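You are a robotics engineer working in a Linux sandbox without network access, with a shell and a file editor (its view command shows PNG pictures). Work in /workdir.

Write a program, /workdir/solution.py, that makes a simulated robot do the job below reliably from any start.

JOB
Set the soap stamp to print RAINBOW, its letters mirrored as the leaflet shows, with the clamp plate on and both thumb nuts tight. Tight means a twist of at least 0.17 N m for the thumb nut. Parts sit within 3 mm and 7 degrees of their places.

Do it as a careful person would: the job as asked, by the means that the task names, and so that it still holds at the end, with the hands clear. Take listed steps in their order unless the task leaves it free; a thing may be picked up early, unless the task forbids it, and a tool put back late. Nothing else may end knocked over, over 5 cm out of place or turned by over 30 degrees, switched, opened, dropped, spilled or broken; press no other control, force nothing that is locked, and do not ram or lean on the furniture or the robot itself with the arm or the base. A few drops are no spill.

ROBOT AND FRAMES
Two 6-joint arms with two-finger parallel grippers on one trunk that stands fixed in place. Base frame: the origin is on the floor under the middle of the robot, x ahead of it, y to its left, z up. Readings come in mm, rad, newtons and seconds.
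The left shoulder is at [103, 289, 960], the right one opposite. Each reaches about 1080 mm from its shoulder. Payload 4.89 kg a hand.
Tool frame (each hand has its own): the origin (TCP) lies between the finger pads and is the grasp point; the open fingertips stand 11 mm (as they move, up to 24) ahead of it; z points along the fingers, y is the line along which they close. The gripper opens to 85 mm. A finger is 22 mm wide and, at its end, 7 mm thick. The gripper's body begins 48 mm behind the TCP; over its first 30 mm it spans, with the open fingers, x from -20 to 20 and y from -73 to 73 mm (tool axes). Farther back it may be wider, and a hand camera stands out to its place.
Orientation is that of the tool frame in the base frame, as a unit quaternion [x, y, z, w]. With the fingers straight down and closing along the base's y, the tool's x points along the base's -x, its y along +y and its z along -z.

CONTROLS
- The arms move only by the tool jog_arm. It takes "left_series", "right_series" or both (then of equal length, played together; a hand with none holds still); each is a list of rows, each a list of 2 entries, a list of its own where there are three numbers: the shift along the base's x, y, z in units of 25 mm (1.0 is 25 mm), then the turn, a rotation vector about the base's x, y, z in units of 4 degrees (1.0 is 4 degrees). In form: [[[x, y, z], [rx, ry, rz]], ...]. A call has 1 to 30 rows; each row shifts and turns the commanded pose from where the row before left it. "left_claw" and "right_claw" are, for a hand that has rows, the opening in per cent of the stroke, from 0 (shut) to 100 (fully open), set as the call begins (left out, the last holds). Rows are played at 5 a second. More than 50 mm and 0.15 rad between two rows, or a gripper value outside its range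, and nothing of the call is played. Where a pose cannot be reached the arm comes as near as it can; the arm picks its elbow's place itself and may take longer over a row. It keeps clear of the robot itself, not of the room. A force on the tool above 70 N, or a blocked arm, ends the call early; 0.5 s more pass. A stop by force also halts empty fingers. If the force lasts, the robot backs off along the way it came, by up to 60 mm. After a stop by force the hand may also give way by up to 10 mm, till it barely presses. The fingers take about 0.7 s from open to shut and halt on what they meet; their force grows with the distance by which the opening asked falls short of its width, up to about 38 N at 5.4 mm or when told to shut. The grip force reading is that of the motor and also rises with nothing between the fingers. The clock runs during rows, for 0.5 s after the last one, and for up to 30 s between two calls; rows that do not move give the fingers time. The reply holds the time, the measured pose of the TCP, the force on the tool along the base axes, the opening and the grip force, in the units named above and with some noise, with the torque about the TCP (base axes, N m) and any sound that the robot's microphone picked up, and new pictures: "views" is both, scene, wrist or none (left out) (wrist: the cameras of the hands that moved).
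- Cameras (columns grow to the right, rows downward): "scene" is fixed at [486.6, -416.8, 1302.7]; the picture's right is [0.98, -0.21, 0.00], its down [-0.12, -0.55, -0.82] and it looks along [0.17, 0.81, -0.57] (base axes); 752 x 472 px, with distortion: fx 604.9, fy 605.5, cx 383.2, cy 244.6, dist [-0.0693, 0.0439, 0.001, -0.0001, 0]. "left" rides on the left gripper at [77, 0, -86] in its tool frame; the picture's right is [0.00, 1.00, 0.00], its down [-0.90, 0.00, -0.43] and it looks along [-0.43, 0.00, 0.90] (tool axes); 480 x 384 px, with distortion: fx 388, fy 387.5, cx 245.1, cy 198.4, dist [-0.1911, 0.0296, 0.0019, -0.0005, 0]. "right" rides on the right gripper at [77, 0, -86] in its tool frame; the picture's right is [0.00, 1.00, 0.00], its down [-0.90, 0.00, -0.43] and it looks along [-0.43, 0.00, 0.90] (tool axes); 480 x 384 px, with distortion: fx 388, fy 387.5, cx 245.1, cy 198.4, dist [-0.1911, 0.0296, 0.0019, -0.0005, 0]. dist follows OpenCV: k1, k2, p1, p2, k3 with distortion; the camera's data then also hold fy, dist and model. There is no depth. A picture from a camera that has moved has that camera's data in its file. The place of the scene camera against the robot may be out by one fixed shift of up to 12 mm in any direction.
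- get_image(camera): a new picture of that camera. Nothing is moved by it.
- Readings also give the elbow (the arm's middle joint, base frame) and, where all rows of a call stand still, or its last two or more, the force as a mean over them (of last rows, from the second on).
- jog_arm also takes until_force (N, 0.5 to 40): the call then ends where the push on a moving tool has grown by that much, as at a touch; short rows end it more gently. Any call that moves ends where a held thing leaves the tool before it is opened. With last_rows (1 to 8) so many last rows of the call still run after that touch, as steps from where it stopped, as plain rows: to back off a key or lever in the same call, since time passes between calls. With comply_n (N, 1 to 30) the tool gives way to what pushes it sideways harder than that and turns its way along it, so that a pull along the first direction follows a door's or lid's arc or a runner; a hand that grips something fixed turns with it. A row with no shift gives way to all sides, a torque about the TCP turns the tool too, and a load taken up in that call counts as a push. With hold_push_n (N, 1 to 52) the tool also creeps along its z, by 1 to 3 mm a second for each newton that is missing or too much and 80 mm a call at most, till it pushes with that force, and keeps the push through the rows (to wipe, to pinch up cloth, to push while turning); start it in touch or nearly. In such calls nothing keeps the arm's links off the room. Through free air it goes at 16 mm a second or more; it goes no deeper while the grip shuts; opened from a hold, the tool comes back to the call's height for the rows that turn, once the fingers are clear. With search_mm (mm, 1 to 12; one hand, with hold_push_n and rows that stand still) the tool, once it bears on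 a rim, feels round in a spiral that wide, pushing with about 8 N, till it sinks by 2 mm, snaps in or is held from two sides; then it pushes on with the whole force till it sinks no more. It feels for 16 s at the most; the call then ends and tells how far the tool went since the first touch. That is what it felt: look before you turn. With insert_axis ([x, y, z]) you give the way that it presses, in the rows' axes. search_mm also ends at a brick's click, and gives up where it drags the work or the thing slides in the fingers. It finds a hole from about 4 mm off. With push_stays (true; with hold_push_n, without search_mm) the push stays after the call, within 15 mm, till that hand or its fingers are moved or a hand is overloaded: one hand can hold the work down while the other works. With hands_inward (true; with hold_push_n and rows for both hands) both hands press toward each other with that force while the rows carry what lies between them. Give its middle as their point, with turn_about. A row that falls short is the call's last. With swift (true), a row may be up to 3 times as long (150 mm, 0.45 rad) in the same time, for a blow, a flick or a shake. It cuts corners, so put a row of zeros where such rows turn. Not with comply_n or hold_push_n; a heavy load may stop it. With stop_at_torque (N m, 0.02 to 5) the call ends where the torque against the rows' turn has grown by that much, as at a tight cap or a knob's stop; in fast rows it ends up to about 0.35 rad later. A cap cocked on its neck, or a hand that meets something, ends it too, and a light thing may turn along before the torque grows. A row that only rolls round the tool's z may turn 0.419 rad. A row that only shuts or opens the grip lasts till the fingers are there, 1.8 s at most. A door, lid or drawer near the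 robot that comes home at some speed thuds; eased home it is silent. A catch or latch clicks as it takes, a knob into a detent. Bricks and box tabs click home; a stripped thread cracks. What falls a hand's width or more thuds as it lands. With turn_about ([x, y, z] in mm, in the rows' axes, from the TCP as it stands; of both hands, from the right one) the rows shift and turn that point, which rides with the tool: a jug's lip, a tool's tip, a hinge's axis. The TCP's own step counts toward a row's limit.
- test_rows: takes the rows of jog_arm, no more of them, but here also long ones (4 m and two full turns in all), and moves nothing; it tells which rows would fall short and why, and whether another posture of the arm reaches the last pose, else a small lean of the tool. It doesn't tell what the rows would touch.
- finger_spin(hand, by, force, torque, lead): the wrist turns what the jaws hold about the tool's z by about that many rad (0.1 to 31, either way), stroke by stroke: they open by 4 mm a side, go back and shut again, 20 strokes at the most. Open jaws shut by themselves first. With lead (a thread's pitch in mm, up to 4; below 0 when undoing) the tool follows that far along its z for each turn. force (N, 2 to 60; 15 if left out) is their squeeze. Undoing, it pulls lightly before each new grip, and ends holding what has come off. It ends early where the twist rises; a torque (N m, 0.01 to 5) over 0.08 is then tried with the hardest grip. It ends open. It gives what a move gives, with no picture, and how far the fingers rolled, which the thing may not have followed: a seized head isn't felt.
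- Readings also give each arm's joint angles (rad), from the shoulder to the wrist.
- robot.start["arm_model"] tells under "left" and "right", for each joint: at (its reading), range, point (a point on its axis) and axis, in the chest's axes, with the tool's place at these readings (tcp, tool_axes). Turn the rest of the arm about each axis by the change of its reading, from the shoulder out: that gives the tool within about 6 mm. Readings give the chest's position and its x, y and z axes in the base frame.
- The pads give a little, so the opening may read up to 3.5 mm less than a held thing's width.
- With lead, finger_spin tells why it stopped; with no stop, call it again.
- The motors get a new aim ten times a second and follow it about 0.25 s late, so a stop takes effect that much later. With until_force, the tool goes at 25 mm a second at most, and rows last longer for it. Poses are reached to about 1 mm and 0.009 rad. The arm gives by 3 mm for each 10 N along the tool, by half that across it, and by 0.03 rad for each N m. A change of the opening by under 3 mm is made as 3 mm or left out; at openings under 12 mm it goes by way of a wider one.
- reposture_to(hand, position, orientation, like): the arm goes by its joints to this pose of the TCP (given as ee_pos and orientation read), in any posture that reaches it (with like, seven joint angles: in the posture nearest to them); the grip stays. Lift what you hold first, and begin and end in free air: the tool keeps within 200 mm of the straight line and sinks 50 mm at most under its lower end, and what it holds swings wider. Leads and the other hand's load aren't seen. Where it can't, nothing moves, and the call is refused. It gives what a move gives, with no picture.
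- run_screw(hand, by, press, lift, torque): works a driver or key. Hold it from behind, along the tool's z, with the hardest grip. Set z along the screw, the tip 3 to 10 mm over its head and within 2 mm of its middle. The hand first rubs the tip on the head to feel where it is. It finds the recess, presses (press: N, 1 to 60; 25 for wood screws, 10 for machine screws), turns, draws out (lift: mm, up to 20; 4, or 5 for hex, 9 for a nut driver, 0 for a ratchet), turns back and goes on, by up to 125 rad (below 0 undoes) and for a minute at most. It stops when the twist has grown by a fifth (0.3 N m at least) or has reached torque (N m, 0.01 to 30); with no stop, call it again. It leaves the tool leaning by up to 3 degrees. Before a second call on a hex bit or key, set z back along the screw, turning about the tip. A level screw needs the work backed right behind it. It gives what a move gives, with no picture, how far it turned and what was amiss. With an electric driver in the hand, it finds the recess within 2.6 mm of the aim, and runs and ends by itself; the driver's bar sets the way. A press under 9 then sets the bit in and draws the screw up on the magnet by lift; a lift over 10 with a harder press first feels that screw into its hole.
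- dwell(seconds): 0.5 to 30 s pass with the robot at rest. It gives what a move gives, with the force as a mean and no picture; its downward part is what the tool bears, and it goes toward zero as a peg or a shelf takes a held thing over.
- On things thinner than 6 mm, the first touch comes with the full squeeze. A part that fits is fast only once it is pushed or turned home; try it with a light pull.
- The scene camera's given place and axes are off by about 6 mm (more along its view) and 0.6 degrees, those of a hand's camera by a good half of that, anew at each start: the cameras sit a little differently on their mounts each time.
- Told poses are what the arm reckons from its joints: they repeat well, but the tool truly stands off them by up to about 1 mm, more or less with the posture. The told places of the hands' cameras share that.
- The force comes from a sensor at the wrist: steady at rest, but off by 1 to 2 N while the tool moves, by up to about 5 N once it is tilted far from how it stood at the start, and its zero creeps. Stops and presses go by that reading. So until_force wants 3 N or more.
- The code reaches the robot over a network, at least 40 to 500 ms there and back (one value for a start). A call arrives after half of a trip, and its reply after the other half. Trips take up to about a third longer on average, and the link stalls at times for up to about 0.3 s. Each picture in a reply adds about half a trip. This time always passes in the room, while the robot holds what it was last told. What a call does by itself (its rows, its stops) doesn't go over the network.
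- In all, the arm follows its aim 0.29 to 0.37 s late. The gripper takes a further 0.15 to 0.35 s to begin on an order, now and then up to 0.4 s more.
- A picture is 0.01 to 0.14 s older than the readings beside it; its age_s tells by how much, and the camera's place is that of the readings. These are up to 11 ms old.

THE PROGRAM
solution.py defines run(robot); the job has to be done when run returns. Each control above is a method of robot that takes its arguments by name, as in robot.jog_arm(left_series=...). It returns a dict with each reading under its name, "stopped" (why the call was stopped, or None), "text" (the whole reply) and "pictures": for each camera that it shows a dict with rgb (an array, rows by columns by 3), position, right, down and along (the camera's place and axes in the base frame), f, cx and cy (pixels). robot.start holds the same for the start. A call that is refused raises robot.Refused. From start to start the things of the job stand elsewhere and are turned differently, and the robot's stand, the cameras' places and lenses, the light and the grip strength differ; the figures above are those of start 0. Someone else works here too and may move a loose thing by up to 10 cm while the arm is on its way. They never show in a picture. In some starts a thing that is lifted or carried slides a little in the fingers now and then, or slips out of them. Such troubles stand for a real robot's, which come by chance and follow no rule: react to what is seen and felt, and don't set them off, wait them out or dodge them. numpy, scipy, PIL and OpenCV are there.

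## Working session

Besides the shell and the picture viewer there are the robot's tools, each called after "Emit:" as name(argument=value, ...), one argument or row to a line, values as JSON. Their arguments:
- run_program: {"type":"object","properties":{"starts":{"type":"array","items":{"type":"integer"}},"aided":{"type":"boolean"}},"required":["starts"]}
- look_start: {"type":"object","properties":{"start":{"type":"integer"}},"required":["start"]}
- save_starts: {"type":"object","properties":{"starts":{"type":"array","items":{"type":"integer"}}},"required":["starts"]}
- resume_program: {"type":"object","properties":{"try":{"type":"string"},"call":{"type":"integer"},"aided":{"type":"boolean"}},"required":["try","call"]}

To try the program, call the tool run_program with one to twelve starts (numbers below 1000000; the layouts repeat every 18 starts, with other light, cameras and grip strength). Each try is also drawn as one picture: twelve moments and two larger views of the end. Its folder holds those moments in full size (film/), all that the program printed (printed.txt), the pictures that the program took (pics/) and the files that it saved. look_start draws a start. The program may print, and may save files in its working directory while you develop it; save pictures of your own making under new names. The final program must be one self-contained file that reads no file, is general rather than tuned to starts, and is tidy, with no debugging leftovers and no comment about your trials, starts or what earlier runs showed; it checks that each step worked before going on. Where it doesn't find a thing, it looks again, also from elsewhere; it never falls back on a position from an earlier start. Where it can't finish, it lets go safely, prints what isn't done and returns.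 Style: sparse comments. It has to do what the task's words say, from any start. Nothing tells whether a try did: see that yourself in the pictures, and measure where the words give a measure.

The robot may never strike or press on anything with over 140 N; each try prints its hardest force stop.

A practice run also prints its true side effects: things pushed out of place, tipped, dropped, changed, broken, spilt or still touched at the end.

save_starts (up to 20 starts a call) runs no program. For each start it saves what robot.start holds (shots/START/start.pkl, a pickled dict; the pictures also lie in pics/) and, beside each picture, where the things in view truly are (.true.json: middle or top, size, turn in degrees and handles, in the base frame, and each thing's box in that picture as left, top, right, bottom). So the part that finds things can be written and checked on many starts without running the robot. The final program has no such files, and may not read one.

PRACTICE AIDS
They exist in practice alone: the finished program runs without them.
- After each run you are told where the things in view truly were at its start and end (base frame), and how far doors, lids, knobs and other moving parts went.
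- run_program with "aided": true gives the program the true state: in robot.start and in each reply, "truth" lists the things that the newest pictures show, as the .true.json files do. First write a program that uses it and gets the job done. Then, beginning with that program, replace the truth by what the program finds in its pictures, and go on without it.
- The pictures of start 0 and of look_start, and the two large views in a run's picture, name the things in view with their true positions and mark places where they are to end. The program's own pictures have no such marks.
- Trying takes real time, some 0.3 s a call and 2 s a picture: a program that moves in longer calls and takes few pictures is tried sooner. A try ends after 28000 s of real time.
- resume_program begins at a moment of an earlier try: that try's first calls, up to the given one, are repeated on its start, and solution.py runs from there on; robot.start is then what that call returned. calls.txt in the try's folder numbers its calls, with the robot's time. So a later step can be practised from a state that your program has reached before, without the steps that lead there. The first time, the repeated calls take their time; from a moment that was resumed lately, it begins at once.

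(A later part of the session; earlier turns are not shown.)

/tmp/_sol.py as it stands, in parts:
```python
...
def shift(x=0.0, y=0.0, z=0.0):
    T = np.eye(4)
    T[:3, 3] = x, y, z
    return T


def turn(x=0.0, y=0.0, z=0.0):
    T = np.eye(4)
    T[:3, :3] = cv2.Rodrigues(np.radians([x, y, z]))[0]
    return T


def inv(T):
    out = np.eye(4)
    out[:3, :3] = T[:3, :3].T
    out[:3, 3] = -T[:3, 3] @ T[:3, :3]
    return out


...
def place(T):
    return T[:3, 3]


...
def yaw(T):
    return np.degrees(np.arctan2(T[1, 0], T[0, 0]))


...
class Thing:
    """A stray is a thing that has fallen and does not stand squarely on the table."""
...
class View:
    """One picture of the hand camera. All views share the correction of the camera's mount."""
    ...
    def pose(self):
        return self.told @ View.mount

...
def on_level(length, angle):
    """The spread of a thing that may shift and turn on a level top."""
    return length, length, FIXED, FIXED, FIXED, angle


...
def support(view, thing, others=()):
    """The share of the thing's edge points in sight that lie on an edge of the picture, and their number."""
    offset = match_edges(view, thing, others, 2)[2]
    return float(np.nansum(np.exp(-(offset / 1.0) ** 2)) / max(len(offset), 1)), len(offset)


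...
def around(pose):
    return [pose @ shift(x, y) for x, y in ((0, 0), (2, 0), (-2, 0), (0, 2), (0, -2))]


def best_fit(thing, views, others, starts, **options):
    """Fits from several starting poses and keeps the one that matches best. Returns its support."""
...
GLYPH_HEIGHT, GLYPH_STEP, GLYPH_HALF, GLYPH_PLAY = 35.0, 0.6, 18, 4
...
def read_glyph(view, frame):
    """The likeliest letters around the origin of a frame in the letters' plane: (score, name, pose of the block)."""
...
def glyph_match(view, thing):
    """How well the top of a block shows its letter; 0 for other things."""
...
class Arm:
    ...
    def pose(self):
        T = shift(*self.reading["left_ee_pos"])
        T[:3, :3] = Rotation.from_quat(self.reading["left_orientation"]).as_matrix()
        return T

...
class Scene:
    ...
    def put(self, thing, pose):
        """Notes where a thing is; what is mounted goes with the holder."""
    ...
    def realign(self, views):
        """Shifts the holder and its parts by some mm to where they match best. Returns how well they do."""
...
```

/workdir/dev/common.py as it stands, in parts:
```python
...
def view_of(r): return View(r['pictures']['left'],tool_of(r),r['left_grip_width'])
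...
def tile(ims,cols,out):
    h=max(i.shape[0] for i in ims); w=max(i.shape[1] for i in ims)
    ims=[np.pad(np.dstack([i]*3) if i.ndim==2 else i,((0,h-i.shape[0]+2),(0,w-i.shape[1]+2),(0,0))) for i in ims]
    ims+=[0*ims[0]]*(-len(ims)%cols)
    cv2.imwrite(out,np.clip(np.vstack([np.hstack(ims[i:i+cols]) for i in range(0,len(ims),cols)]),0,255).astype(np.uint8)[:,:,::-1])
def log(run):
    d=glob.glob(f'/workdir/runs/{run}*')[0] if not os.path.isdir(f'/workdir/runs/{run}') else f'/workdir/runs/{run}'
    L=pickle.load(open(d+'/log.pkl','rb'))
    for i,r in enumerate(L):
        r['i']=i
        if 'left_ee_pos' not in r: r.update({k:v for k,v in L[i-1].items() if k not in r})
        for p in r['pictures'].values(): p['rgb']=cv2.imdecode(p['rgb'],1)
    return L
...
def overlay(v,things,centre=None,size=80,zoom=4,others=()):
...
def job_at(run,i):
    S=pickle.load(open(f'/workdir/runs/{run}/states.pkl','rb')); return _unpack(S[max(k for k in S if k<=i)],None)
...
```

View /workdir/runs/030_start20/film.png

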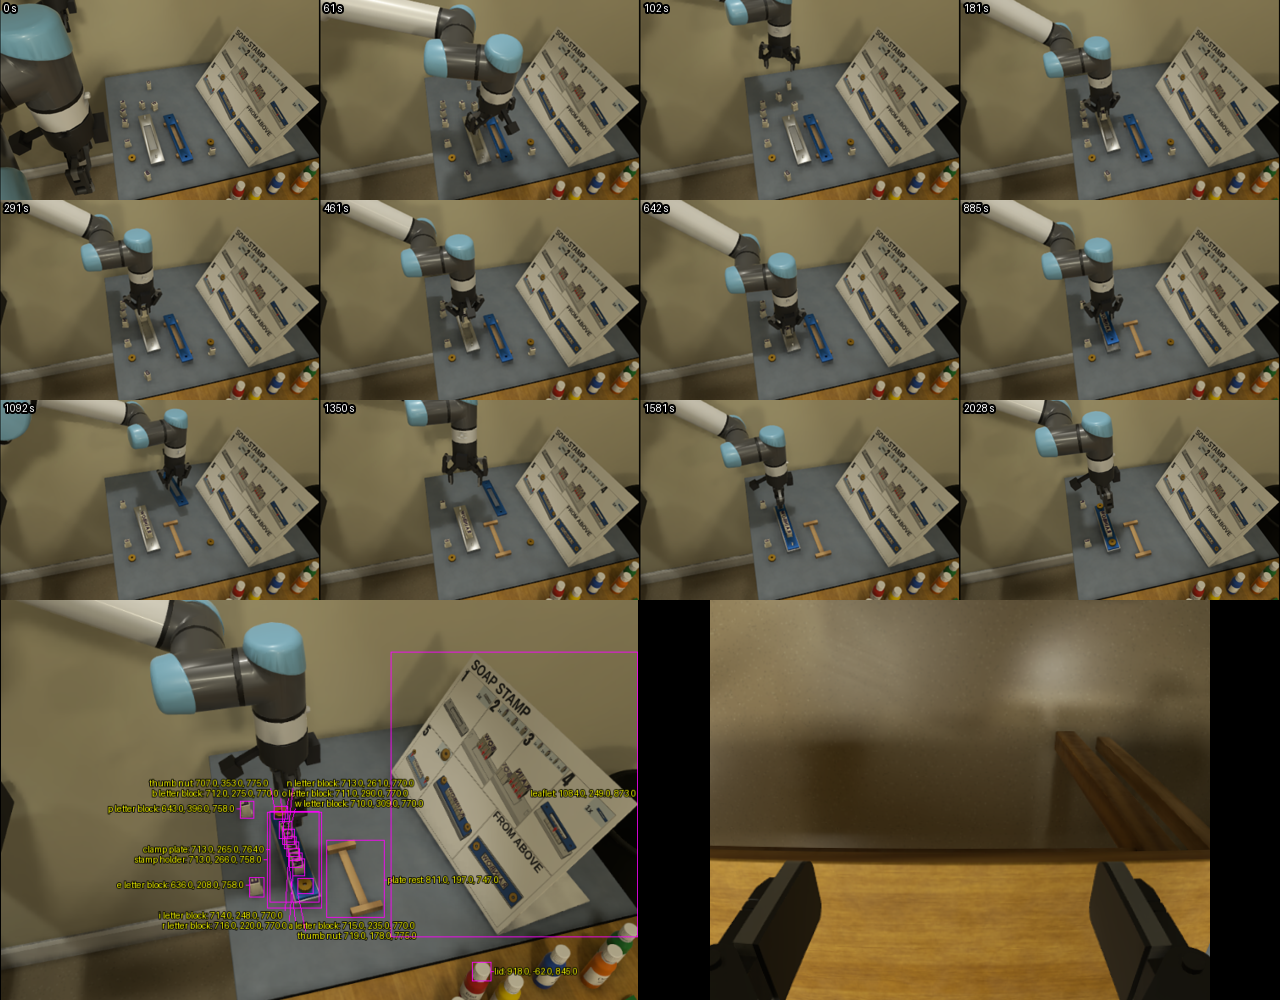

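```bash
cd /workdir && cat dev/common.py && cat src/d_vision.py
```

```text
import sys, glob, pickle, json, os, time
sys.path.insert(0,'/workdir/dev')
_src=''.join(open(f).read() for f in sorted(glob.glob('/workdir/src/*.py')))
open('/tmp/_sol.py','w').write(_src)
sys.path.insert(0,'/tmp')
from _sol import *
import _sol
np.set_printoptions(precision=2, suppress=True, linewidth=200)
def tool_of(r):
    T=shift(*r['left_ee_pos']); T[:3,:3]=Rotation.from_quat(r['left_orientation']).as_matrix(); return T
def view_of(r): return View(r['pictures']['left'],tool_of(r),r['left_grip_width'])
def start(s): return pickle.load(open(f'/workdir/shots/{s}/start.pkl','rb'))
def tile(ims,cols,out):
    h=max(i.shape[0] for i in ims); w=max(i.shape[1] for i in ims)
    ims=[np.pad(np.dstack([i]*3) if i.ndim==2 else i,((0,h-i.shape[0]+2),(0,w-i.shape[1]+2),(0,0))) for i in ims]
    ims+=[0*ims[0]]*(-len(ims)%cols)
    cv2.imwrite(out,np.clip(np.vstack([np.hstack(ims[i:i+cols]) for i in range(0,len(ims),cols)]),0,255).astype(np.uint8)[:,:,::-1])
def log(run):
    d=glob.glob(f'/workdir/runs/{run}*')[0] if not os.path.isdir(f'/workdir/runs/{run}') else f'/workdir/runs/{run}'
    L=pickle.load(open(d+'/log.pkl','rb'))
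    for i,r in enumerate(L):
        r['i']=i
        if 'left_ee_pos' not in r: r.update({k:v for k,v in L[i-1].items() if k not in r})
        for p in r['pictures'].values(): p['rgb']=cv2.imdecode(p['rgb'],1)
    return L
def pics(L): return [r for r in L if r['pictures']]
DATA=['010_start17']+[f'011_start{s}' for s in range(18,30)]
def bright(rgb): return np.clip(rgb*(105/np.median(rgb)),0,255)
def overlay(v,things,centre=None,size=80,zoom=4,others=()):
    im=bright(v.rgb).astype(np.float32)
    if centre is None: o=np.zeros(2); im=cv2.resize(im,None,fx=zoom,fy=zoom,interpolation=cv2.INTER_CUBIC)
    else:
        c=np.round(v.project(np.array(centre,float))); o=c-size//2
        im=cv2.resize(cv2.getRectSubPix(im,(size+1,size+1),(float(c[0]),float(c[1]))),None,fx=zoom,fy=zoom,interpolation=cv2.INTER_CUBIC)
    for t in things:
        P,g,off=match_edges(v,t,list(others) or things,2)
        for uv,f in zip((v.project(P)-o+.5)*zoom-.5,off):
            cv2.circle(im,tuple(int(round(x)) for x in uv),1,(0,255,0) if abs(f)<.8 else (255,0,0),-1)
    return im
_r=open('/workdir/dev/rec.py').read()
exec('def _unpack'+_r.split('def _unpack')[1].split('def checkpoint')[0])
def job_at(run,i):
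    S=pickle.load(open(f'/workdir/runs/{run}/states.pkl','rb')); return _unpack(S[max(k for k in S if k<=i)],None)
unpack=_unpack
_sol.dbg=lambda *a: print(*a)
SOL=_sol


# Fitting a shape's edges to pictures

FIXED = 0.001


def on_level(length, angle):
    """The spread of a thing that may shift and turn on a level top."""
    return length, length, FIXED, FIXED, FIXED, angle


def hidden(points, view, thing, others, grow):
    """Which points of a thing lie behind another thing."""
    behind = np.zeros(len(points), bool)
    for other in others:
        if other is not thing and distance(other.pose, thing.pose) < other.shape.radius + thing.shape.radius + 80:
            back = inv(other.pose)
            behind |= blocked(apply(back, points), apply(back, view.eye), other.shape.boxes, grow)
    return behind


def match_edges(view, thing, others, reach):
    """The thing's edge points in sight, their pixel gradients across the edge, and where the edge shows."""
    eye = apply(inv(thing.pose), view.eye)
    points, tangents = thing.shape.outline(eye)
    keep = ~blocked(points, eye, thing.shape.boxes, -0.25)
    points, tangents = apply(thing.pose, points[keep]), tangents[keep] @ thing.pose[:3, :3].T
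    keep = view.sees(points) & ~hidden(points, view, thing, others, -0.3)
    uv = view.project(points)
    jacobian = np.stack([view.project(points + 0.1 * axis) - uv for axis in np.eye(3)], -1) / 0.1
    along = np.einsum("nij,nj->ni", jacobian, tangents)
    keep &= norm(along) > 0.3 * view.focal[0] / norm(points - view.eye)
    if not keep.any():
        return np.zeros((0, 3)), np.zeros((0, 3)), np.zeros(0)
    points, uv, jacobian, along = points[keep], uv[keep], jacobian[keep], along[keep] / norm(along[keep])[:, None]
    across = along[:, ::-1] * (-1, 1)
    steps = np.arange(-reach - 1.25, reach + 1.3, 0.5)
    taps = uv[:, None, None] + across[:, None, None] * steps[:, None, None]
    profile = view.sample(taps + along[:, None, None] * np.arange(-1.5, 2)[:, None]).mean(2)
    strength, steps = norm(profile[:, 3:] - profile[:, :-3]), (steps[3:] + steps[:-3]) / 2
    before, middle, after = strength[:, :-2], strength[:, 1:-1], strength[:, 2:]
    peaks = np.where((middle >= before) & (middle > after) & (middle > 8), np.sqrt(middle), 0)
    pick = np.arange(len(points)), np.argmax(peaks * np.exp(-(steps[1:-1] / reach) ** 2), 1)
    offset = steps[1:-1][pick[1]] + 0.25 * (before - after)[pick] / np.minimum(before - 2 * middle + after, -1e-6)[pick]
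    return points, np.einsum("ni,nij->nj", across, jacobian), np.where(peaks[pick] > 0, offset, np.nan)


def support(view, thing, others=()):
    """The share of the thing's edge points in sight that lie on an edge of the picture, and their number."""
    offset = match_edges(view, thing, others, 2)[2]
    return float(np.nansum(np.exp(-(offset / 1.0) ** 2)) / max(len(offset), 1)), len(offset)


def twist_rows(points, gradient, frame):
    return np.hstack([gradient @ frame[:3, :3], np.radians(np.cross(points - place(frame), gradient)) @ frame[:3, :3]])


def solve(rows, offsets, spread, so_far, scale):
    prior, step = np.diag(1 / np.square(spread)), np.zeros(len(spread))
    for _ in range(8):
        weight = 1 / (1 + ((rows @ step - offsets) / scale) ** 2)
        step = np.linalg.solve(rows.T @ (rows * weight[:, None]) + prior, rows.T @ (weight * offsets) - prior @ so_far)
    return step


def nudge(frame, step):
    return frame @ shift(*step[:3]) @ turn(*step[3:]) @ inv(frame)


def fit(thing, views, others, spread=on_level(5, 10), axes=np.eye(4), reaches=(4, 2.5, 2, 1.5), softness=0.25):
    """Moves the thing till its edges match; spread is how far it may shift along and turn about the given axes."""
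    total = np.zeros(6)
    for reach in reaches:
        frame = axes.copy()
        frame[:3, 3] = thing.middle
        points, gradient, offsets = map(np.concatenate, zip(*[match_edges(v, thing, others, reach) for v in views]))
        found = np.isfinite(offsets)
        step = solve(twist_rows(points[found], gradient[found], frame), offsets[found], spread, total, reach * softness)
        thing.pose = nudge(frame, step) @ thing.pose
        total += step


def around(pose):
    return [pose @ shift(x, y) for x, y in ((0, 0), (2, 0), (-2, 0), (0, 2), (0, -2))]


def best_fit(thing, views, others, starts, **options):
    """Fits from several starting poses and keeps the one that matches best. Returns its support."""
    results = []
    for thing.pose in starts:
        fit(thing, views, others, **options)
        shares, counts = np.transpose([support(view, thing, others) for view in views])
        results.append((shares @ counts / (counts.sum() + 5), thing.pose))
    share, thing.pose = max(results, key=lambda result: result[0])
    return share


def calibrate(sightings):
    """Sets the camera's mount so that all sightings of a thing agree. Returns the table's height."""
    things, told, rays, heights = map(np.array, zip(*sightings))
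    sigma = norm(rays) / 900
    mean = (things[:, None] == things) / sigma ** 2
    mean /= mean.sum(1, keepdims=True)

    def residuals(p):
        T = told @ nudge(np.eye(4), p[:6])
        ray = np.einsum("nij,nj->ni", T[:, :3, :3], rays)
        spots = T[:, :2, 3] + ray[:, :2] * ((TABLE_HEIGHT + p[6] + heights - T[:, 2, 3]) / ray[:, 2])[:, None]
        return np.r_[((spots - mean @ spots) / sigma[:, None]).ravel(), p / (2.5, 2.5, 6, 0.4, 0.4, 0.4, 0.5)]

    p = least_squares(residuals, np.zeros(7), loss="soft_l1").x
    View.mount = nudge(np.eye(4), p[:6])
    calibrate.dbg = p, np.median(abs(residuals(p)[:-7] * np.repeat(sigma, 2))) #DBG
    return TABLE_HEIGHT + p[6]


# Finding things

def arc(x, y, radius_x, radius_y, start, end):
    return [(x + radius_x * np.cos(a), y + radius_y * np.sin(a)) for a in np.radians(np.linspace(start, end, 17))]


# The middle lines of the strokes of each mirrored letter, seen from above.
STROKES = dict(
    W=[[(-7.7, 7), (-3.7, -5), (0, 6), (3.7, -5), (7.7, 7)]],
    O=[arc(0, 0, 5.7, 5.7, 0, 360)],
    B=[[(3.7, -7), (3.7, 7)], [(3.7, 5.8)] + arc(0, 3.1, 2.4, 2.7, 90, 270) + [(3.7, 0.4)],
       arc(-0.6, -2.7, 3.2, 3.1, 90, 270) + [(3.7, -5.8)]],
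    N=[[(-4.8, 7), (-4.8, -5.5), (4.8, 5.5), (4.8, -7)]],
    I=[[(0, -7), (0, 7)]],
    A=[[(-5.1, -7), (0, 5.5), (5.1, -7)], [(-3, -1.9), (3, -1.9)]],
    R=[[(4.3, -7), (4.3, 7)], [(4.3, 5.8)] + arc(1.7, 2.9, 2.9, 2.9, 90, 270) + [(4.3, 0)], [(1.5, -0.5), (-3.5, -7)]],
    P=[[(3.5, -7), (3.5, 7)], [(3.5, 5.8)] + arc(0, 2.9, 3, 2.9, 90, 270) + [(3.5, 0)]],
    E=[[(2.8, -7), (2.8, 7)]] + [[(2.8, y), (-2.9, y)] for y in (-5.8, 0, 5.8)])
GLYPH_HEIGHT, GLYPH_STEP, GLYPH_HALF, GLYPH_PLAY = 35.0, 0.6, 18, 4


def glyph_ink(name, points):
    """1 on the letter and 0 beside it, at points of the block's frame."""
    gap = np.full(points.shape[:-1], np.inf)
    for stroke in STROKES[name]:
        for a, b in zip(np.array(stroke, float), np.array(stroke[1:], float)):
            t = np.clip((points[..., :2] - a) @ (b - a) / ((b - a) @ (b - a)), 0, 1)
            gap = np.minimum(gap, norm(points[..., :2] - a - t[..., None] * (b - a)))
    return 1 / (1 + np.exp(np.maximum(gap - 1.5, abs(points[..., 1]) - 7.2) / 0.35))


@lru_cache(None)
def glyph_templates():
    labels, inks, tops = list(product(STROKES, range(0, 360, 5))), [], []
    for name, angle in labels:
        points = grid(turn(z=-angle), GLYPH_HALF * GLYPH_STEP, GLYPH_HALF * GLYPH_STEP, GLYPH_STEP).reshape(-1, 3)
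        inks.append(glyph_ink(name, points))
        tops.append((abs(points[:, 0]) < WIDTH[name] / 2 - 0.4) & (abs(points[:, 1]) < 8.6))
    disc = np.tile(norm(points) < 11.5, (len(labels), 1))
    return labels, np.array(inks, np.float32), np.array(tops, np.float32), disc.astype(np.float32)


def correlation(patches, inks, masks):
    """Of each patch with each template, inside that template's mask."""
    patches = patches - patches.mean(1, keepdims=True)
    area = masks.sum(1)
    inks = (inks - ((inks * masks).sum(1) / area)[:, None]) * masks
    variance = np.square(patches) @ masks.T - np.square(patches @ masks.T) / area
    return patches @ inks.T / np.sqrt(np.maximum(variance, 1e-6)) / norm(inks)


def purple(rgb):
    return np.log((rgb[..., 0] + 8) ** 0.6 * (rgb[..., 2] + 8) ** 0.4 / (rgb[..., 1] + 8))


def read_glyph(view, frame):
    """The likeliest letters around the origin of a frame in the letters' plane: (score, name, pose of the block)."""
    labels, inks, tops, disc = glyph_templates()
    half, size = (GLYPH_HALF + GLYPH_PLAY) * GLYPH_STEP, 2 * GLYPH_HALF + 1
    rgb = view.sample(view.project(grid(frame, half, half, GLYPH_STEP)))
    hue, dark = [np.lib.stride_tricks.sliding_window_view(image, (size, size)).reshape(-1, size * size)
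                 for image in (purple(rgb), -rgb[..., 1])]
    scores = (correlation(hue, inks, disc) + correlation(dark, inks, tops)) / 2
    best, found = scores.max(0), []
    for k in np.argsort(-best):
        name, angle = labels[k]
        if best[k] < best.max() - 0.08:
            break
        period = 180 if name in SAME_BOTH_WAYS else 360
        if all(other != name or abs(wrap(angle - yaw(inv(frame) @ T), period)) > 17 for _, other, T in found):
            x, y = (np.array(divmod(scores[:, k].argmax(), 2 * GLYPH_PLAY + 1)) - GLYPH_PLAY) * GLYPH_STEP
            found.append((float(best[k]), name, frame @ shift(x, y, -GLYPH_HEIGHT) @ turn(z=angle)))
    return found[:10]


def glyph_match(view, thing):
    """How well the top of a block shows its letter; 0 for other things."""
    if thing.name not in WIDTH:
        return 0.0
    points = grid(shift(z=GLYPH_HEIGHT), WIDTH[thing.name] / 2 - 0.4, 8.4, 0.6).reshape(-1, 3)
    rgb, ink = view.sample(view.project(apply(thing.pose, points)))[None], glyph_ink(thing.name, points)[None]
    return float(correlation(np.vstack([purple(rgb), -rgb[..., 1]]), ink, np.ones_like(ink)).mean())


def fit_held(thing, view, others):
    """Finds how a thing sits in the fingers, between which it may have slid down. Returns its support."""
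    start, results = thing.pose, []
    for drop in np.arange(0, 19, 1.5):
        thing.pose = shift(z=-drop) @ start
        fit(thing, [view], others, (0.15, FIXED, 2, FIXED, 0.6, FIXED), view.tool, (3, 2, 1.5))
        share, seen = support(view, thing, others)
        results.append((share * seen / (seen + 5) + glyph_match(view, thing) - 0.004 * drop, share, thing.pose))
    _, share, thing.pose = max(results, key=lambda result: result[0])
    return share


def table_map(view, room, height, step):
    """The view laid flat at a height over the table: points, colours, and where the table is in sight."""
    points = grid(shift(room.front + 190, room.left - 300, room.top + height), 215, 320, step)
    rgb, valid = view.flatten(points)
    return points, rgb, valid & room.holds(points, -20)


def in_sight(view, thing, others, radius=10):
    """Whether the top of a small thing shows whole and from not too low."""
    top = np.r_[thing.middle[:2], apply(thing.pose, thing.shape.hull)[:, 2].max()]
    ray = view.eye - top
    return (ray[2] > 0.64 * norm(ray) and view.sees(top + np.array(circle(radius, 0))[:, 0]).all()
            and not hidden(top[None], view, thing, others, radius - 10)[0])


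def find_blocks(view, room, others):
    points, rgb, valid = table_map(view, room, GLYPH_HEIGHT, 1.0)
    hue = purple(rgb) * valid
    ground = cv2.blur(hue, (41, 41)) / (cv2.blur(1.0 * valid, (41, 41)) + 1e-6)
    ink = np.clip(cv2.GaussianBlur(hue, (0, 0), 1) - ground, 0, 1)
    ink *= valid & (abs(warmth(rgb) - room.tone) < 0.55)
    masks = [cv2.morphologyEx(np.uint8(ink > level), cv2.MORPH_CLOSE, np.ones((size, size)))
             for level, size in ((0.09, 5), (0.055, 3), (0.14, 1))]
    found = []
    for left, top, width, height, area in np.vstack([cv2.connectedComponentsWithStats(mask)[2][1:] for mask in masks]):
        centre = points[top, left] + ((height - 1) / 2, (width - 1) / 2, 0)
        if not 15 < area < 420 or max(width, height) > 30 or any(norm((t.middle - centre)[:2]) < 9 for t in found):
            continue
        if not in_sight(view, Thing("I", shift(*centre[:2], room.top)), others):
            continue
        options = []
        for score, name, pose in read_glyph(view, shift(*centre)):
            if score > 0.58:
                block = Thing(name, pose, norm(view.eye - centre))
                fit(block, [view], others, on_level(1.5, 6), reaches=(2.5, 2, 1.5))
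                options.append((score, support(view, block, others)[0], block))
        if options:
            score, share, block = max(options, key=lambda o: o[0] + 0.4 * o[1])
            block.dbg = score, share, options #DBG
            if score > 0.62 and share > 0.42:
                found.append(block)
    return found


def find_nuts(view, room, others):
    points, rgb, valid = table_map(view, room, 11, 1.0)
    brass = np.clip(np.maximum((warmth(rgb) - room.tone - 0.3) / 0.4, (rgb[..., 1] - 200) / 40), 0, 1)
    out = norm(grid(np.eye(4), 20, 20, 1.0))
    kernel = 1.0 * ((out > 4.5) & (out < 12)) - 0.5 * ((out > 14) & (out < 20))
    response = cv2.filter2D(((2 * brass - 1) * valid).astype(np.float32), -1, kernel / abs(kernel).sum())
    found = []
    for at in np.argwhere((response > 0.45) & (response == cv2.dilate(response, np.ones((21, 21))))):
        nut = Thing("nut", shift(*points[tuple(at)][:2], room.top))
        nut.seen_from = norm(view.eye - nut.middle)
        if in_sight(view, nut, others) and all(distance(nut.pose, other.pose) > 15 for other in found):
            share = best_fit(nut, [view], others, around(nut.pose), spread=on_level(3, FIXED))
            rings = [view.project(apply(nut.pose, circle(radius, 14))) for radius in (1.5, 7)]
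            hole, face = [np.median(view.sample(ring)[..., 0]) for ring in rings]
            flipped = Thing("nut", nut.pose @ shift(z=14) @ turn(x=180))
            share_flipped = best_fit(flipped, [view], others, around(flipped.pose), spread=on_level(3, FIXED))
            nut.dbg = share, share_flipped, hole / face #DBG
            if share > max(0.4, share_flipped + 0.1) and hole < 0.6 * face:
                found.append(nut)
    return found


def find_bar(name, views, room, height):
    """Where the holder or the plate lies, roughly."""
    total, seen = 0, 0
    for view in views:
        points, rgb, valid = table_map(view, room, height, 2.0)
        cast = warmth(rgb) - room.tone
        if name == "plate":
            match = np.clip(-cast / 0.6, 0, 1)
        else:
            glare = rgb[..., 1] / np.median(rgb[..., 1][valid]) - 1.3 if valid.any() else 0
            match = np.clip(np.maximum(cast / 0.2, glare / 0.3), 0, 1)
        total, seen = total + (2 * match - 1) * valid, seen + valid
    evidence = (total / np.maximum(seen, 1) - 0.3 * (seen == 0)).astype(np.float32)
    half_x, half_y = SHAPES[name].hull.max(0)[:2]
    best = (-np.inf, None)
    for angle in np.arange(-180, 0, 2.0):
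        local = abs(grid(turn(z=-angle), 120, 120, 2.0))
        beyond = np.maximum(local[..., 0] - half_x, local[..., 1] - half_y)
        kernel = np.where(beyond < 0, 1.0, -1.0 * (beyond < 12))
        if name == "plate":
            kernel[(local[..., 0] < 55) & (local[..., 1] < 10)] = 0
        response = cv2.filter2D(evidence, -1, kernel / abs(kernel).sum(), borderType=cv2.BORDER_CONSTANT)
        at = np.unravel_index(response.argmax(), response.shape)
        if response[at] > best[0]:
            best = (response[at], shift(*points[at][:2], room.top) @ turn(z=angle))
    return best
```

```bash
cd /workdir && grep -v "grip\|first\|shows\|slide \[\|sink" runs/030_start20/dbg.txt | sed -e 's/array//g; s/  */ /g' | cut -c1-150 | sed -n '125,230p'
```

```text
[381] stray plate [0.77 0.92 0.76] [852.9 403.33 743.58] [0. 0.01 1. ] [0.81, 0.81, 0.82]
[382] refit plate 0.7 269 0.0 [-0.68 -0.06] -0.28
[382] take plate [852.49 403.81 744.22] -84 0 heading, lean ((-84.08411895696658), ([ 0., -0.])) 40 52 t 959.6
[388] refit holder 0.45 107 0.0 [-0.84 0.78] 1.54
[430] TROUBLE the plate did not go in [711. 265.1 813.8] 40.0
[430] CHECKPOINT 7 t 1036.1
[436] down True [ 0.27 -0.23 -1.16] 0 ((-82.45908843284067), ([-0.55, -0.07]))
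[439] refit holder 0.41 276 0.0 [0.29 0.52] -0.09
[442] stray plate [0.71 0.95 0.77] [853.04 403.45 743.28] [0. 0.01 1. ] [0.81, 0.8, 0.8]
[443] refit plate 0.7 270 0.0 [-0.49 0.38] -0.07
[443] take plate [852.8 403.8 744.22] -83 0 heading, lean ((-82.66792702954038), ([0., 0.])) 40 52 t 1081.4
[449] refit holder 0.47 123 0.0 [-0.56 0.05] 0.61
[482] TROUBLE the plate did not go in [710.8 264.4 816.3] 40.0
[482] CHECKPOINT 7 t 1143.3
[488] down True [-0.1 -0.45 -0.19] 0 ((-83.67728767920565), ([-0.26, -0.03]))
[491] refit holder 0.43 269 0.0 [-0.02 0.13] 0.16
[494] stray plate [0.8 0.89 0.74] [852.17 402.96 744.28] [0.01 0.01 1. ] [0.81, 0.81, 0.81]
[495] refit plate 0.71 269 0.0 [-0.15 0.11] -0.18
[495] take plate [852.22 403.11 744.22] -84 0 heading, lean ((-83.53758800061782), ([-0., -0.])) 40 52 t 1187.8
[501] refit holder 0.54 148 0.0 [-0.67 0.18] -0.16
[534] TROUBLE the plate did not go in [710.3 265.6 818.3] 40.0
[534] CHECKPOINT 7 t 1255.4
[540] down True [ 1.01 -0.06 1.07] 0 ((-84.41070565615419), ([-1.27, -0.12]))
[543] refit holder 0.42 272 0.0 [0.06 0.36] -0.02
[546] stray plate [0.82 0.9 0.77] [853.02 403.63 744.28] [0.01 0.01 1. ] [0.83, 0.83, 0.83]
[547] refit plate 0.72 269 0.0 [-0.35 0.34] -0.14
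[547] take plate [853.29 403.96 744.22] -85 0 heading, lean ((-84.84736412509835), ([ 0., -0.])) 40 52 t 1300.0
[553] refit holder 0.38 94 0.0 [-0.54 1.3 ] 1.32
[553] TROUBLE the holder is not where it was [764.9 269.3 830. ] 40.0
[553] CHECKPOINT 7 t 1313.5
[559] down True [ 0.45 -0.49 -1.18] 0 ((-84.5700772135993), ([0.04, 0. ]))
[564] stray plate [0.77 0.91 0.73] [853.2 402.94 743.31] [0. 0.01 1. ] [0.8, 0.81, 0.79]
[568] recognise 1.12 [712.43 264.15 740.22] -85.9
[569] refit plate 0.73 269 0.0 [-0.36 0.08] -0.25
[569] take plate [852.79 403.12 744.22] -85 0 heading, lean ((-84.57678178884277), ([-0., -0.])) 40 52 t 1370.1
[571] TROUBLE the fingers missed the plate [853.8 403.4 768. ] 52.5
[571] CHECKPOINT 7 t 1375.7
[574] refit holder 0.42 274 0.0 [-0.02 0.27] 0.11
[577] stray plate [0.5 0.93 0.83] [894.51 490.45 743.75] [0. 0.01 1. ] [0.75, 0.75, 0.75]
[578] refit plate 0.65 260 0.0 [-0.01 0.05] 0.24
[578] take plate [894.31 490.31 744.22] -84 0 heading, lean ((-83.92577580490277), ([19.89, 2.12])) 40 52 t 1408.0
[584] refit holder 0.64 149 0.0 [0.37 1.44] -1.66
[590] refit holder 0.58 149 0.0 [-0.14 0.01] 0.31
[590] CHECKPOINT 8 t 1435.1
[591] refit holder 0.85 174 0.0 [-0.07 0.05] -0.1
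[591] move holder [712. 264. 740.24] -85.95
[592] refit holder 0.69 169 0.0 [ 0.22 -0.09] 0.06
[592] take holder [712.36 263.68 750.24] -86 0 heading, lean ((-85.89309236126866), ([0., 0.])) 48 60 t 1446.2
[601] down True [0.38 0.15 0.05] 0 ((-85.95046166685465), ([-0.9 , -0.06]))
[604] refit holder 0.33 178 0.0 [-1.18 0.04] -0.01
[604] TROUBLE the holder is not where it was [714.7 264.7 891.4] 85.3
[604] CHECKPOINT 8 t 1473.9
[609] recognise 1.04 [712.87 264.56 740.24] -85.87
[610] take nut [643. 150.08 749.24] 0 0 heading, lean ((119.99999995582623), ([ 0., -0.])) 25 37 t 1497.3
[615] TROUBLE a part slipped out of the fingers [643.2 149.7 822.3] 0.0
[615] CHECKPOINT 8 t 1506.9
[621] stray nut [0.82 0.88 0.9 ] [642.5 150.19 749.16] [-0.03 -0. 1. ] [0.86, 0.86, 0.87, 0.85, 0.34, 0.35, 0.31, 0.32]
[622] refit holder 0.37 172 0.0 [ 0.86 -0.07] 0.33
[622] TROUBLE the holder is not where it was [715.2 264.6 891.1] 84.8
[622] CHECKPOINT 8 t 1537.1
[627] recognise 1.03 [712.76 264.56 740.24] -85.97
[628] take nut [922.78 150.28 749.24] 0 0 heading, lean ((120.00000004314569), ([ 0., -0.])) 25 37 t 1561.2
[634] refit holder 0.82 74 0.0 [0.12 0.57] 0.28
[636] refit holder 0.85 55 0.0 [-0.08 -0.05] -0.05
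[642] spin None 18.33
[643] spin None 34.03
[644] spin the twist at the wrist rose to the torque asked for 38.15
[645] refit holder 0.78 94 0.0 [-0.15 0.14] 0.14
[645] CHECKPOINT 9 t 1758.8
[646] take nut [642.21 150.58 749.25] 0 0 heading, lean ((30.00000006936932), ([-0., -0.])) 25 37 t 1761.7
[652] refit holder 0.77 84 0.0 [-0.02 -0.4 ] -0.25
[654] refit holder 0.74 56 0.0 [-0.27 -0.02] 0.03
[662] spin None 18.5
[663] spin None 34.21
[664] spin the twist at the wrist rose to the torque asked for 38.33
[665] refit holder 0.75 120 0.0 [-0.15 0.02] 0.21
[665] CHECKPOINT 10 t 1958.4
[666] CHECKPOINT 10 t 1961.5
[667] CHECKPOINT 10 t 1964.3
[668] refit holder 0.35 160 0.0 [-0.33 0.02] 0.02
[668] TROUBLE the holder is not where it was [714.8 265.7 891. ] 85.3
[668] CHECKPOINT 10 t 1966.8
[671] refit holder 0.34 156 0.0 [ 0.07 -0.08] -0.12
[671] TROUBLE the holder is not where it was [712.5 265.3 890.9] 85.3
[671] CHECKPOINT 10 t 1973.2
[674] refit holder 0.33 157 0.0 [0.02 0.22] 0.02
[674] TROUBLE the holder is not where it was [712.6 266.3 890.5] 85.3
[674] CHECKPOINT 10 t 1979.5
[677] refit holder 0.4 157 0.0 [-0.02 0.2 ] -0.02
[678] refit holder 0.34 157 0.0 [-0.11 0.24] -0.09
[678] TROUBLE the holder is not where it was [711.8 266.4 891.2] 85.3
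[678] CHECKPOINT 10 t 1989.2
[681] refit holder 0.35 156 0.0 [0.04 0.25] -0.09
[681] TROUBLE the holder is not where it was [711.5 265.3 890.8] 85.3
[681] CHECKPOINT 10 t 1995.3
[684] refit holder 0.36 157 0.0 [0.01 0.13] -0.03
[684] TROUBLE the holder is not where it was [712.9 266.3 890.7] 85.3
[684] CHECKPOINT 10 t 2001.3
[687] refit holder 0.36 157 0.0 [-0.15 0.17] 0.07
[687] TROUBLE the holder is not where it was [711.5 265.9 891.2] 85.3
[687] CHECKPOINT 10 t 2007.3
[690] refit holder 0.38 157 0.0 [-0.01 0.16] -0.42
[690] TROUBLE the holder is not where it was [711.4 265.8 891.2] 85.3
[690] CHECKPOINT 10 t 2013.4
[693] refit holder 0.37 156 0.0 [0.04 0.04] -0.17
[693] TROUBLE the holder is not where it was [711.8 265.8 890.5] 85.3
```

```bash
cd /workdir/dev && cat > q14.py <<'EOF'
from common import *
L=log('030_start20')
ims=[]
for i in (264,277,378):
    job=job_at('030_start20',i if i!=277 else 264); sc=job.scene; View.mount=L[i]['mount']; v=view_of(L[i])
    H=sc.holder; print(i,place(H.pose),yaw(H.pose),[(p.name,place(inv(H.pose)@p.pose)[0].round(1)) for p in sc.mounted])
    sc.put(H,shift(713,265,740.2)@turn(z=-86))
    t=Thing('holder',H.pose); others=[x for x in sc.things if x is not H]
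    s=best_fit(t,[v],others,around(H.pose),spread=on_level(2,2)); sc.put(H,t.pose)
    print(' own fit',round(s,2),place(t.pose),yaw(t.pose),[ (round(glyph_match(v,p),2),round(support(v,p,sc.things)[0],2)) for p in sc.mounted])
    for p in sc.mounted:
        r=read_glyph(v,p.pose@shift(z=GLYPH_HEIGHT))[0]; print('   ',p.name,r[1],round(r[0],2),place(inv(p.pose)@r[2]))
    ims.append(overlay(v,[H],zoom=1.3,others=sc.things))
    s=sc.realign([v]); print(' realign',round(s,2),place(H.pose),yaw(H.pose),support(v,H,sc.things),[ (round(glyph_match(v,p),2),round(support(v,p,sc.things)[0],2)) for p in sc.mounted])
    ims.append(overlay(v,[H],zoom=1.3,others=sc.things))
tile(ims,2,'/tmp/q14.png')
EOF
timeout 500 python3 q14.py
```

```text
264 [712.78 263.51 740.2 ] -85.42009532857725 [('W', np.float64(-44.3)), ('O', np.float64(-24.8)), ('B', np.float64(-9.8)), ('N', np.float64(4.3)), ('I', np.float64(16.4)), ('A', np.float64(29.3))]
 own fit 0.75 [713.02 263.88 740.2 ] -85.57385739736695 [(0.39, 0.53), (0.25, 0.52), (0.71, 0.62), (0.88, 0.81), (0.8, 0.51), (0.81, 0.57)]
    W W 0.91 [ 1.2 -2.4  0. ]
    O O 0.92 [ 0.  -2.4  0. ]
    B B 0.76 [ 0.  -1.2  0. ]
    N N 0.81 [0. 0. 0.]
    I I 0.65 [0.6 0.  0. ]
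    A A 0.88 [ 0.6 -0.   0. ]
 realign 1.23 [713.02 263.79 740.2 ] -85.55796250444924 (0.763415703524566, 289) [(0.42, 0.54), (0.26, 0.53), (0.72, 0.57), (0.88, 0.84), (0.82, 0.58), (0.83, 0.61)]
277 [712.78 263.51 740.2 ] -85.42009532857725 [('W', np.float64(-44.3)), ('O', np.float64(-24.8)), ('B', np.float64(-9.8)), ('N', np.float64(4.3)), ('I', np.float64(16.4)), ('A', np.float64(29.3))]
 own fit 0.76 [712.61 264.24 740.2 ] -85.83615740713606 [(0.38, 0.45), (0.25, 0.57), (0.71, 0.52), (0.88, 0.78), (0.78, 0.46), (0.82, 0.58)]
    W W 0.9 [ 1.2 -2.4  0. ]
    O O 0.92 [ 0.  -2.4  0. ]
    B B 0.77 [ 0.  -1.2 -0. ]
    N N 0.81 [0. 0. 0.]
    I I 0.6 [0.6 0.  0. ]
    A A 0.91 [ 0.6  0.  -0. ]
 realign 1.2 [712.61 264.19 740.2 ] -85.83072105602282 (0.773844182066713, 296) [(0.4, 0.45), (0.25, 0.58), (0.71, 0.48), (0.88, 0.76), (0.79, 0.52), (0.83, 0.6)]
378 [709.98 264.57 740.22] -83.95282532250698 [('W', np.float64(-43.8)), ('O', np.float64(-24.3)), ('B', np.float64(-9.3)), ('N', np.float64(4.8)), ('I', np.float64(16.9)), ('A', np.float64(29.7)), ('R', np.float64(45.9))]
 own fit 0.76 [712.59 263.86 740.2 ] -85.8093229427976 [(0.2, 0.32), (-0.15, 0.34), (0.35, 0.54), (0.67, 0.49), (0.75, 0.55), (0.79, 0.49), (0.72, 0.62)]
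    W W 0.71 [ 0.6 -2.4  0. ]
    O O 0.5 [-0.6 -2.4  0. ]
    B B 0.75 [-0.6 -2.4  0. ]
    N N 0.82 [-0.6 -1.8  0. ]
    I I 0.58 [-0.6 -1.2 -0. ]
    A A 0.89 [ 0.  -1.2  0. ]
    R R 0.86 [-0.6  0.6  0. ]
 realign 1.22 [710.73 263.79 740.2 ] -84.61573921487965 (0.44044439155253384, 269) [(0.71, 0.43), (0.39, 0.49), (0.77, 0.52), (0.81, 0.53), (0.82, 0.79), (0.88, 0.77), (0.57, 0.59)]
```

View /tmp/q14.png

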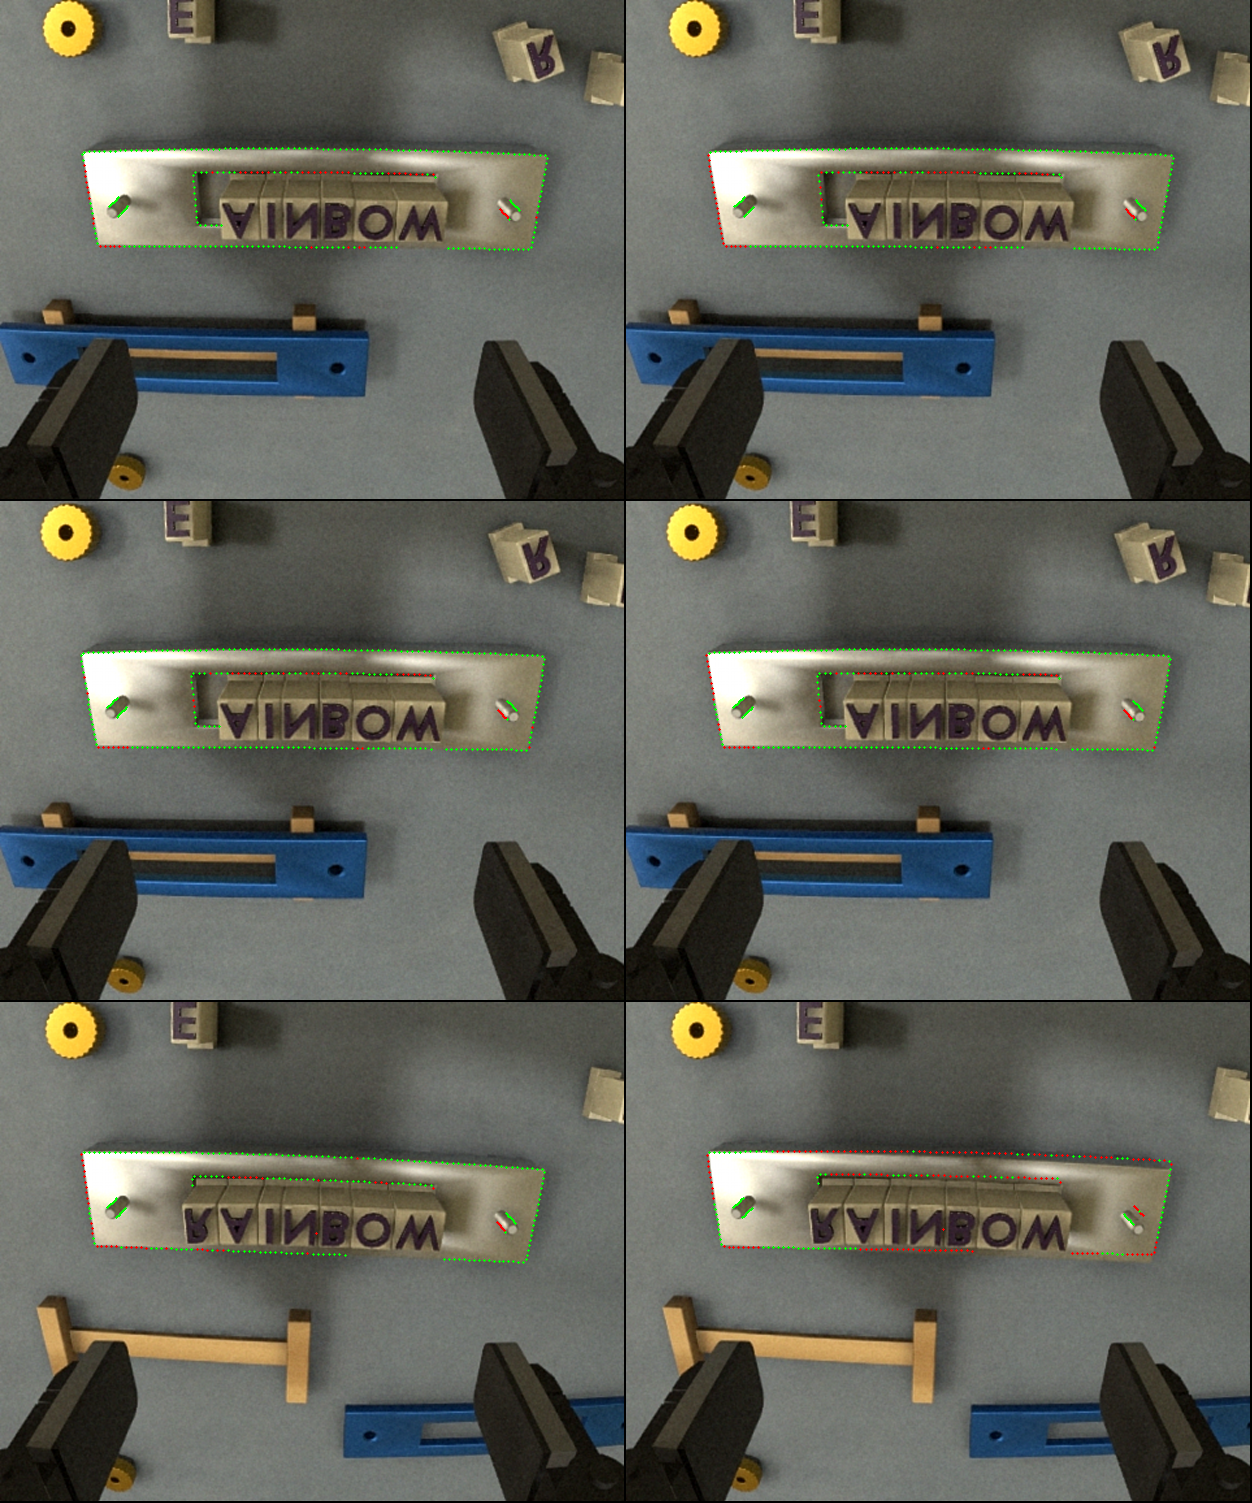

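```bash
cd /workdir && for s in 22 27; do echo == $s; grep "DROP\|slide holder\|slide plate\|stray\|TROUBLE\|move holder\|take plate\|take holder\|recognise" runs/030_start$s/dbg.txt | sed -e 's/array//g; s/  */ /g' | cut -c1-120 | head -30; done; grep -n "class Thing" -A32 src/a_geometry.py; grep -n "mounted" src/*.py | grep "append\|remove\|put("
```

```text
== 22
[8] DROP forced slide holder [722.23 144.72 739.88] -81.06
[8] slide holder [38.11 22. 0. ] [722.23 144.72 783.66] ((8.881784197001252e-15), ([ 0., -0.]))
[12] TROUBLE forced slide [760.3 167.3 828.1] 0.0
[17] stray holder [0.72 0.78 0.78] [755.73 155.12 750.02] [ 0. -0.02 1. ] [0.76, 0.76, 0.76]
[32] stray R [0.8 0.7 0.62] [690.3 345.64 757.83] [-0.02 -0. 1. ] [0.7, 0.7, 0.7, 0.71, 0.7, 0.7, 0.36, 0.35]
[32] move holder [712. 196. 739.88] -88.02
[33] take holder [756.52 154.87 749.88] -88 0 heading, lean ((-88.13068173130844), ([-0., 0.])) 48 60 t 118.3
[77] move holder [712. 196. 739.86] -88.13
[78] take holder [712.76 196.17 749.86] -88 0 heading, lean ((-88.15584295423673), ([0., 0.])) 48 60 t 210.1
[118] move holder [712. 196. 739.92] -87.77
[119] take holder [711.75 195.62 749.92] -88 0 heading, lean ((-87.76778228282524), ([0., 0.])) 48 60 t 294.0
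[148] move holder [712. 196. 739.98] -88.2
[149] take holder [712.27 195.04 749.98] -88 0 heading, lean ((-88.14840603885277), ([-0., 0.])) 48 60 t 364.1
[200] TROUBLE a part slipped out of the fingers [839.8 373.8 834.1] 0.0
[206] stray A [0.91 0.82 0.89] [839.55 373.66 750.82] [ 0.01 0.99 -0.11] [0.84, 0.84, 0.87, 0.68, 0.35, 0.33, 0.35, 0.34
[222] stray A [0.75 0.68 0.84] [841.8 355.44 750.41] [ 0.01 -0.99 -0.11] [0.76, 0.76, 0.76, 0.76, 0.59, 0.5, 0.28, 0.27]
[238] stray A [0.76 0.7 0.7 ] [842.36 355.98 756.56] [-0. 0. 1.] [0.72, 0.7, 0.71, 0.72, 0.7, 0.7, 0.29, 0.3]
[266] DROP forced slide plate [830.47 55.76 753.83] -95.11
[266] slide plate [-31.11 31.11 0. ] [815.82 57.07 785.61] ((-3.552713678800501e-15), ([ 0., -0.]))
[270] TROUBLE forced slide [785.7 87.8 833.5] 0.0
[276] stray plate [0.83 0.73 0.82] [801.58 79.84 751.8 ] [0. 0.45 0.89] [0.79, 0.79, 0.79]
[278] take plate [801.45 80.54 751.8 ] -100 27 heading, lean ((-100.35816371128627), ([ -2.51, -13.11])) 40 52 t 719.0
[281] TROUBLE the fingers missed the plate [797.2 81.6 770.4] 52.8
[287] stray plate [0.81 0.92 0.89] [777.07 85.5 743.52] [0. 0. 1.] [0.87, 0.87, 0.87]
[288] take plate [777.47 85.9 743.83] -98 0 heading, lean ((-97.71981744838932), ([ 0., -0.])) 40 52 t 758.9
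== 27
[8] DROP forced slide holder [825.06 125.22 740.02] -89.91
[8] slide holder [-31.11 -31.11 0. ] [825.06 125.22 783.81] ((-1.7763568394002505e-15), ([ 0., -0.]))
[12] TROUBLE forced slide [794.5 95. 825.8] 0.0
[17] stray holder [0.78 0.72 0.81] [800.01 115.63 749.4 ] [ 0. -0.01 1. ] [0.77, 0.77, 0.77]
[33] stray R [0.2 0.68 0.63] [878.39 54.86 756.25] [-0.01 0. 1. ] [0.49, 0.5, 0.39, 0.3, 0.25, 0.29, 0.27, 0.28]
[33] move holder [794. 176. 740.02] -92.16
[34] take holder [800.5 115.96 750.02] -92 0 heading, lean ((-92.23804610335067), ([0., 0.])) 48 60 t 108.5
[75] move holder [794. 176. 740.25] -92.1
[76] take holder [795.39 175.78 750.25] -92 0 heading, lean ((-92.18094810906842), ([0., 0.])) 48 60 t 196.8
[110] move holder [794. 176. 740.18] -91.72
[111] take holder [795.04 175.61 750.18] -92 0 heading, lean ((-91.74212005977135), ([-0., 0.])) 48 60 t 266.6
[262] DROP forced slide plate [945.72 93.83 754.2 ] -87.91
[262] slide plate [-44. 0. 0.] [931.02 95.19 787.56] ((90.00000000000001), ([-25., 0.]))
[266] TROUBLE forced slide [886.7 95.2 838.1] 0.0
[272] stray plate [0.78 0.9 0.75] [896.38 93.5 743.34] [0. 0.02 1. ] [0.81, 0.81, 0.81]
[273] take plate [896. 93.84 744.2 ] -88 0 heading, lean ((-88.26947917736604), ([ 0., -0.])) 40 47 t 559.9
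[285] take plate [874.8 86.01 744.2 ] -88 0 heading, lean ((-88.25448753974456), ([0., 0.])) 40 52 t 580.3
201:class Thing:
202-    """A stray is a thing that has fallen and does not stand squarely on the table."""
203-
204-    stray = False
205-
206-    def __init__(self, name, pose, seen_from=np.inf):
207-        self.name, self.pose, self.seen_from = name, pose, seen_from
208-        self.misses, self.seen_in, self.number = 0, None, next(NUMBERS)
209-
210-    @property
211-    def shape(self):
212-        return SHAPES[self.name]
213-
214-    @property
215-    def middle(self):
216-        return apply(self.pose, self.shape.centre)
217-
218-    def contains(self, point):
219-        return box_gap(apply(inv(self.pose), [point]), self.shape.boxes)[0] < 1
220-
221-
222-def fingertip(opening):
223-    """How far the fingertips stand ahead of the TCP."""
224-    return 24 - 57.15 * (1 - np.sqrt(1 - (opening / 114.3 - 0.087) ** 2))
225-
226-
227-@lru_cache(None)
228-def finger_boxes(opening):
229-    tip, half = fingertip(opening), opening / 2
230-    parts = [(11, 0, 7.5, 38, 0), (8, 7, 14, 45, 4), (12, 7, 36, 64, 39), (14, 20, 44, 85, 50)]
231-    return np.array([box(x, (b - a) / 2, tip - back, tip - front, y=side * (half + (a + b) / 2))
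232-                     for x, a, b, back, front in parts for side in (-1, 1)])
233-
src/i_job.py:355:        self.scene.mounted.append(part)
src/i_job.py:378:            self.scene.mounted.remove(part)
src/i_job.py:506:                scene.mounted.append(part)
```

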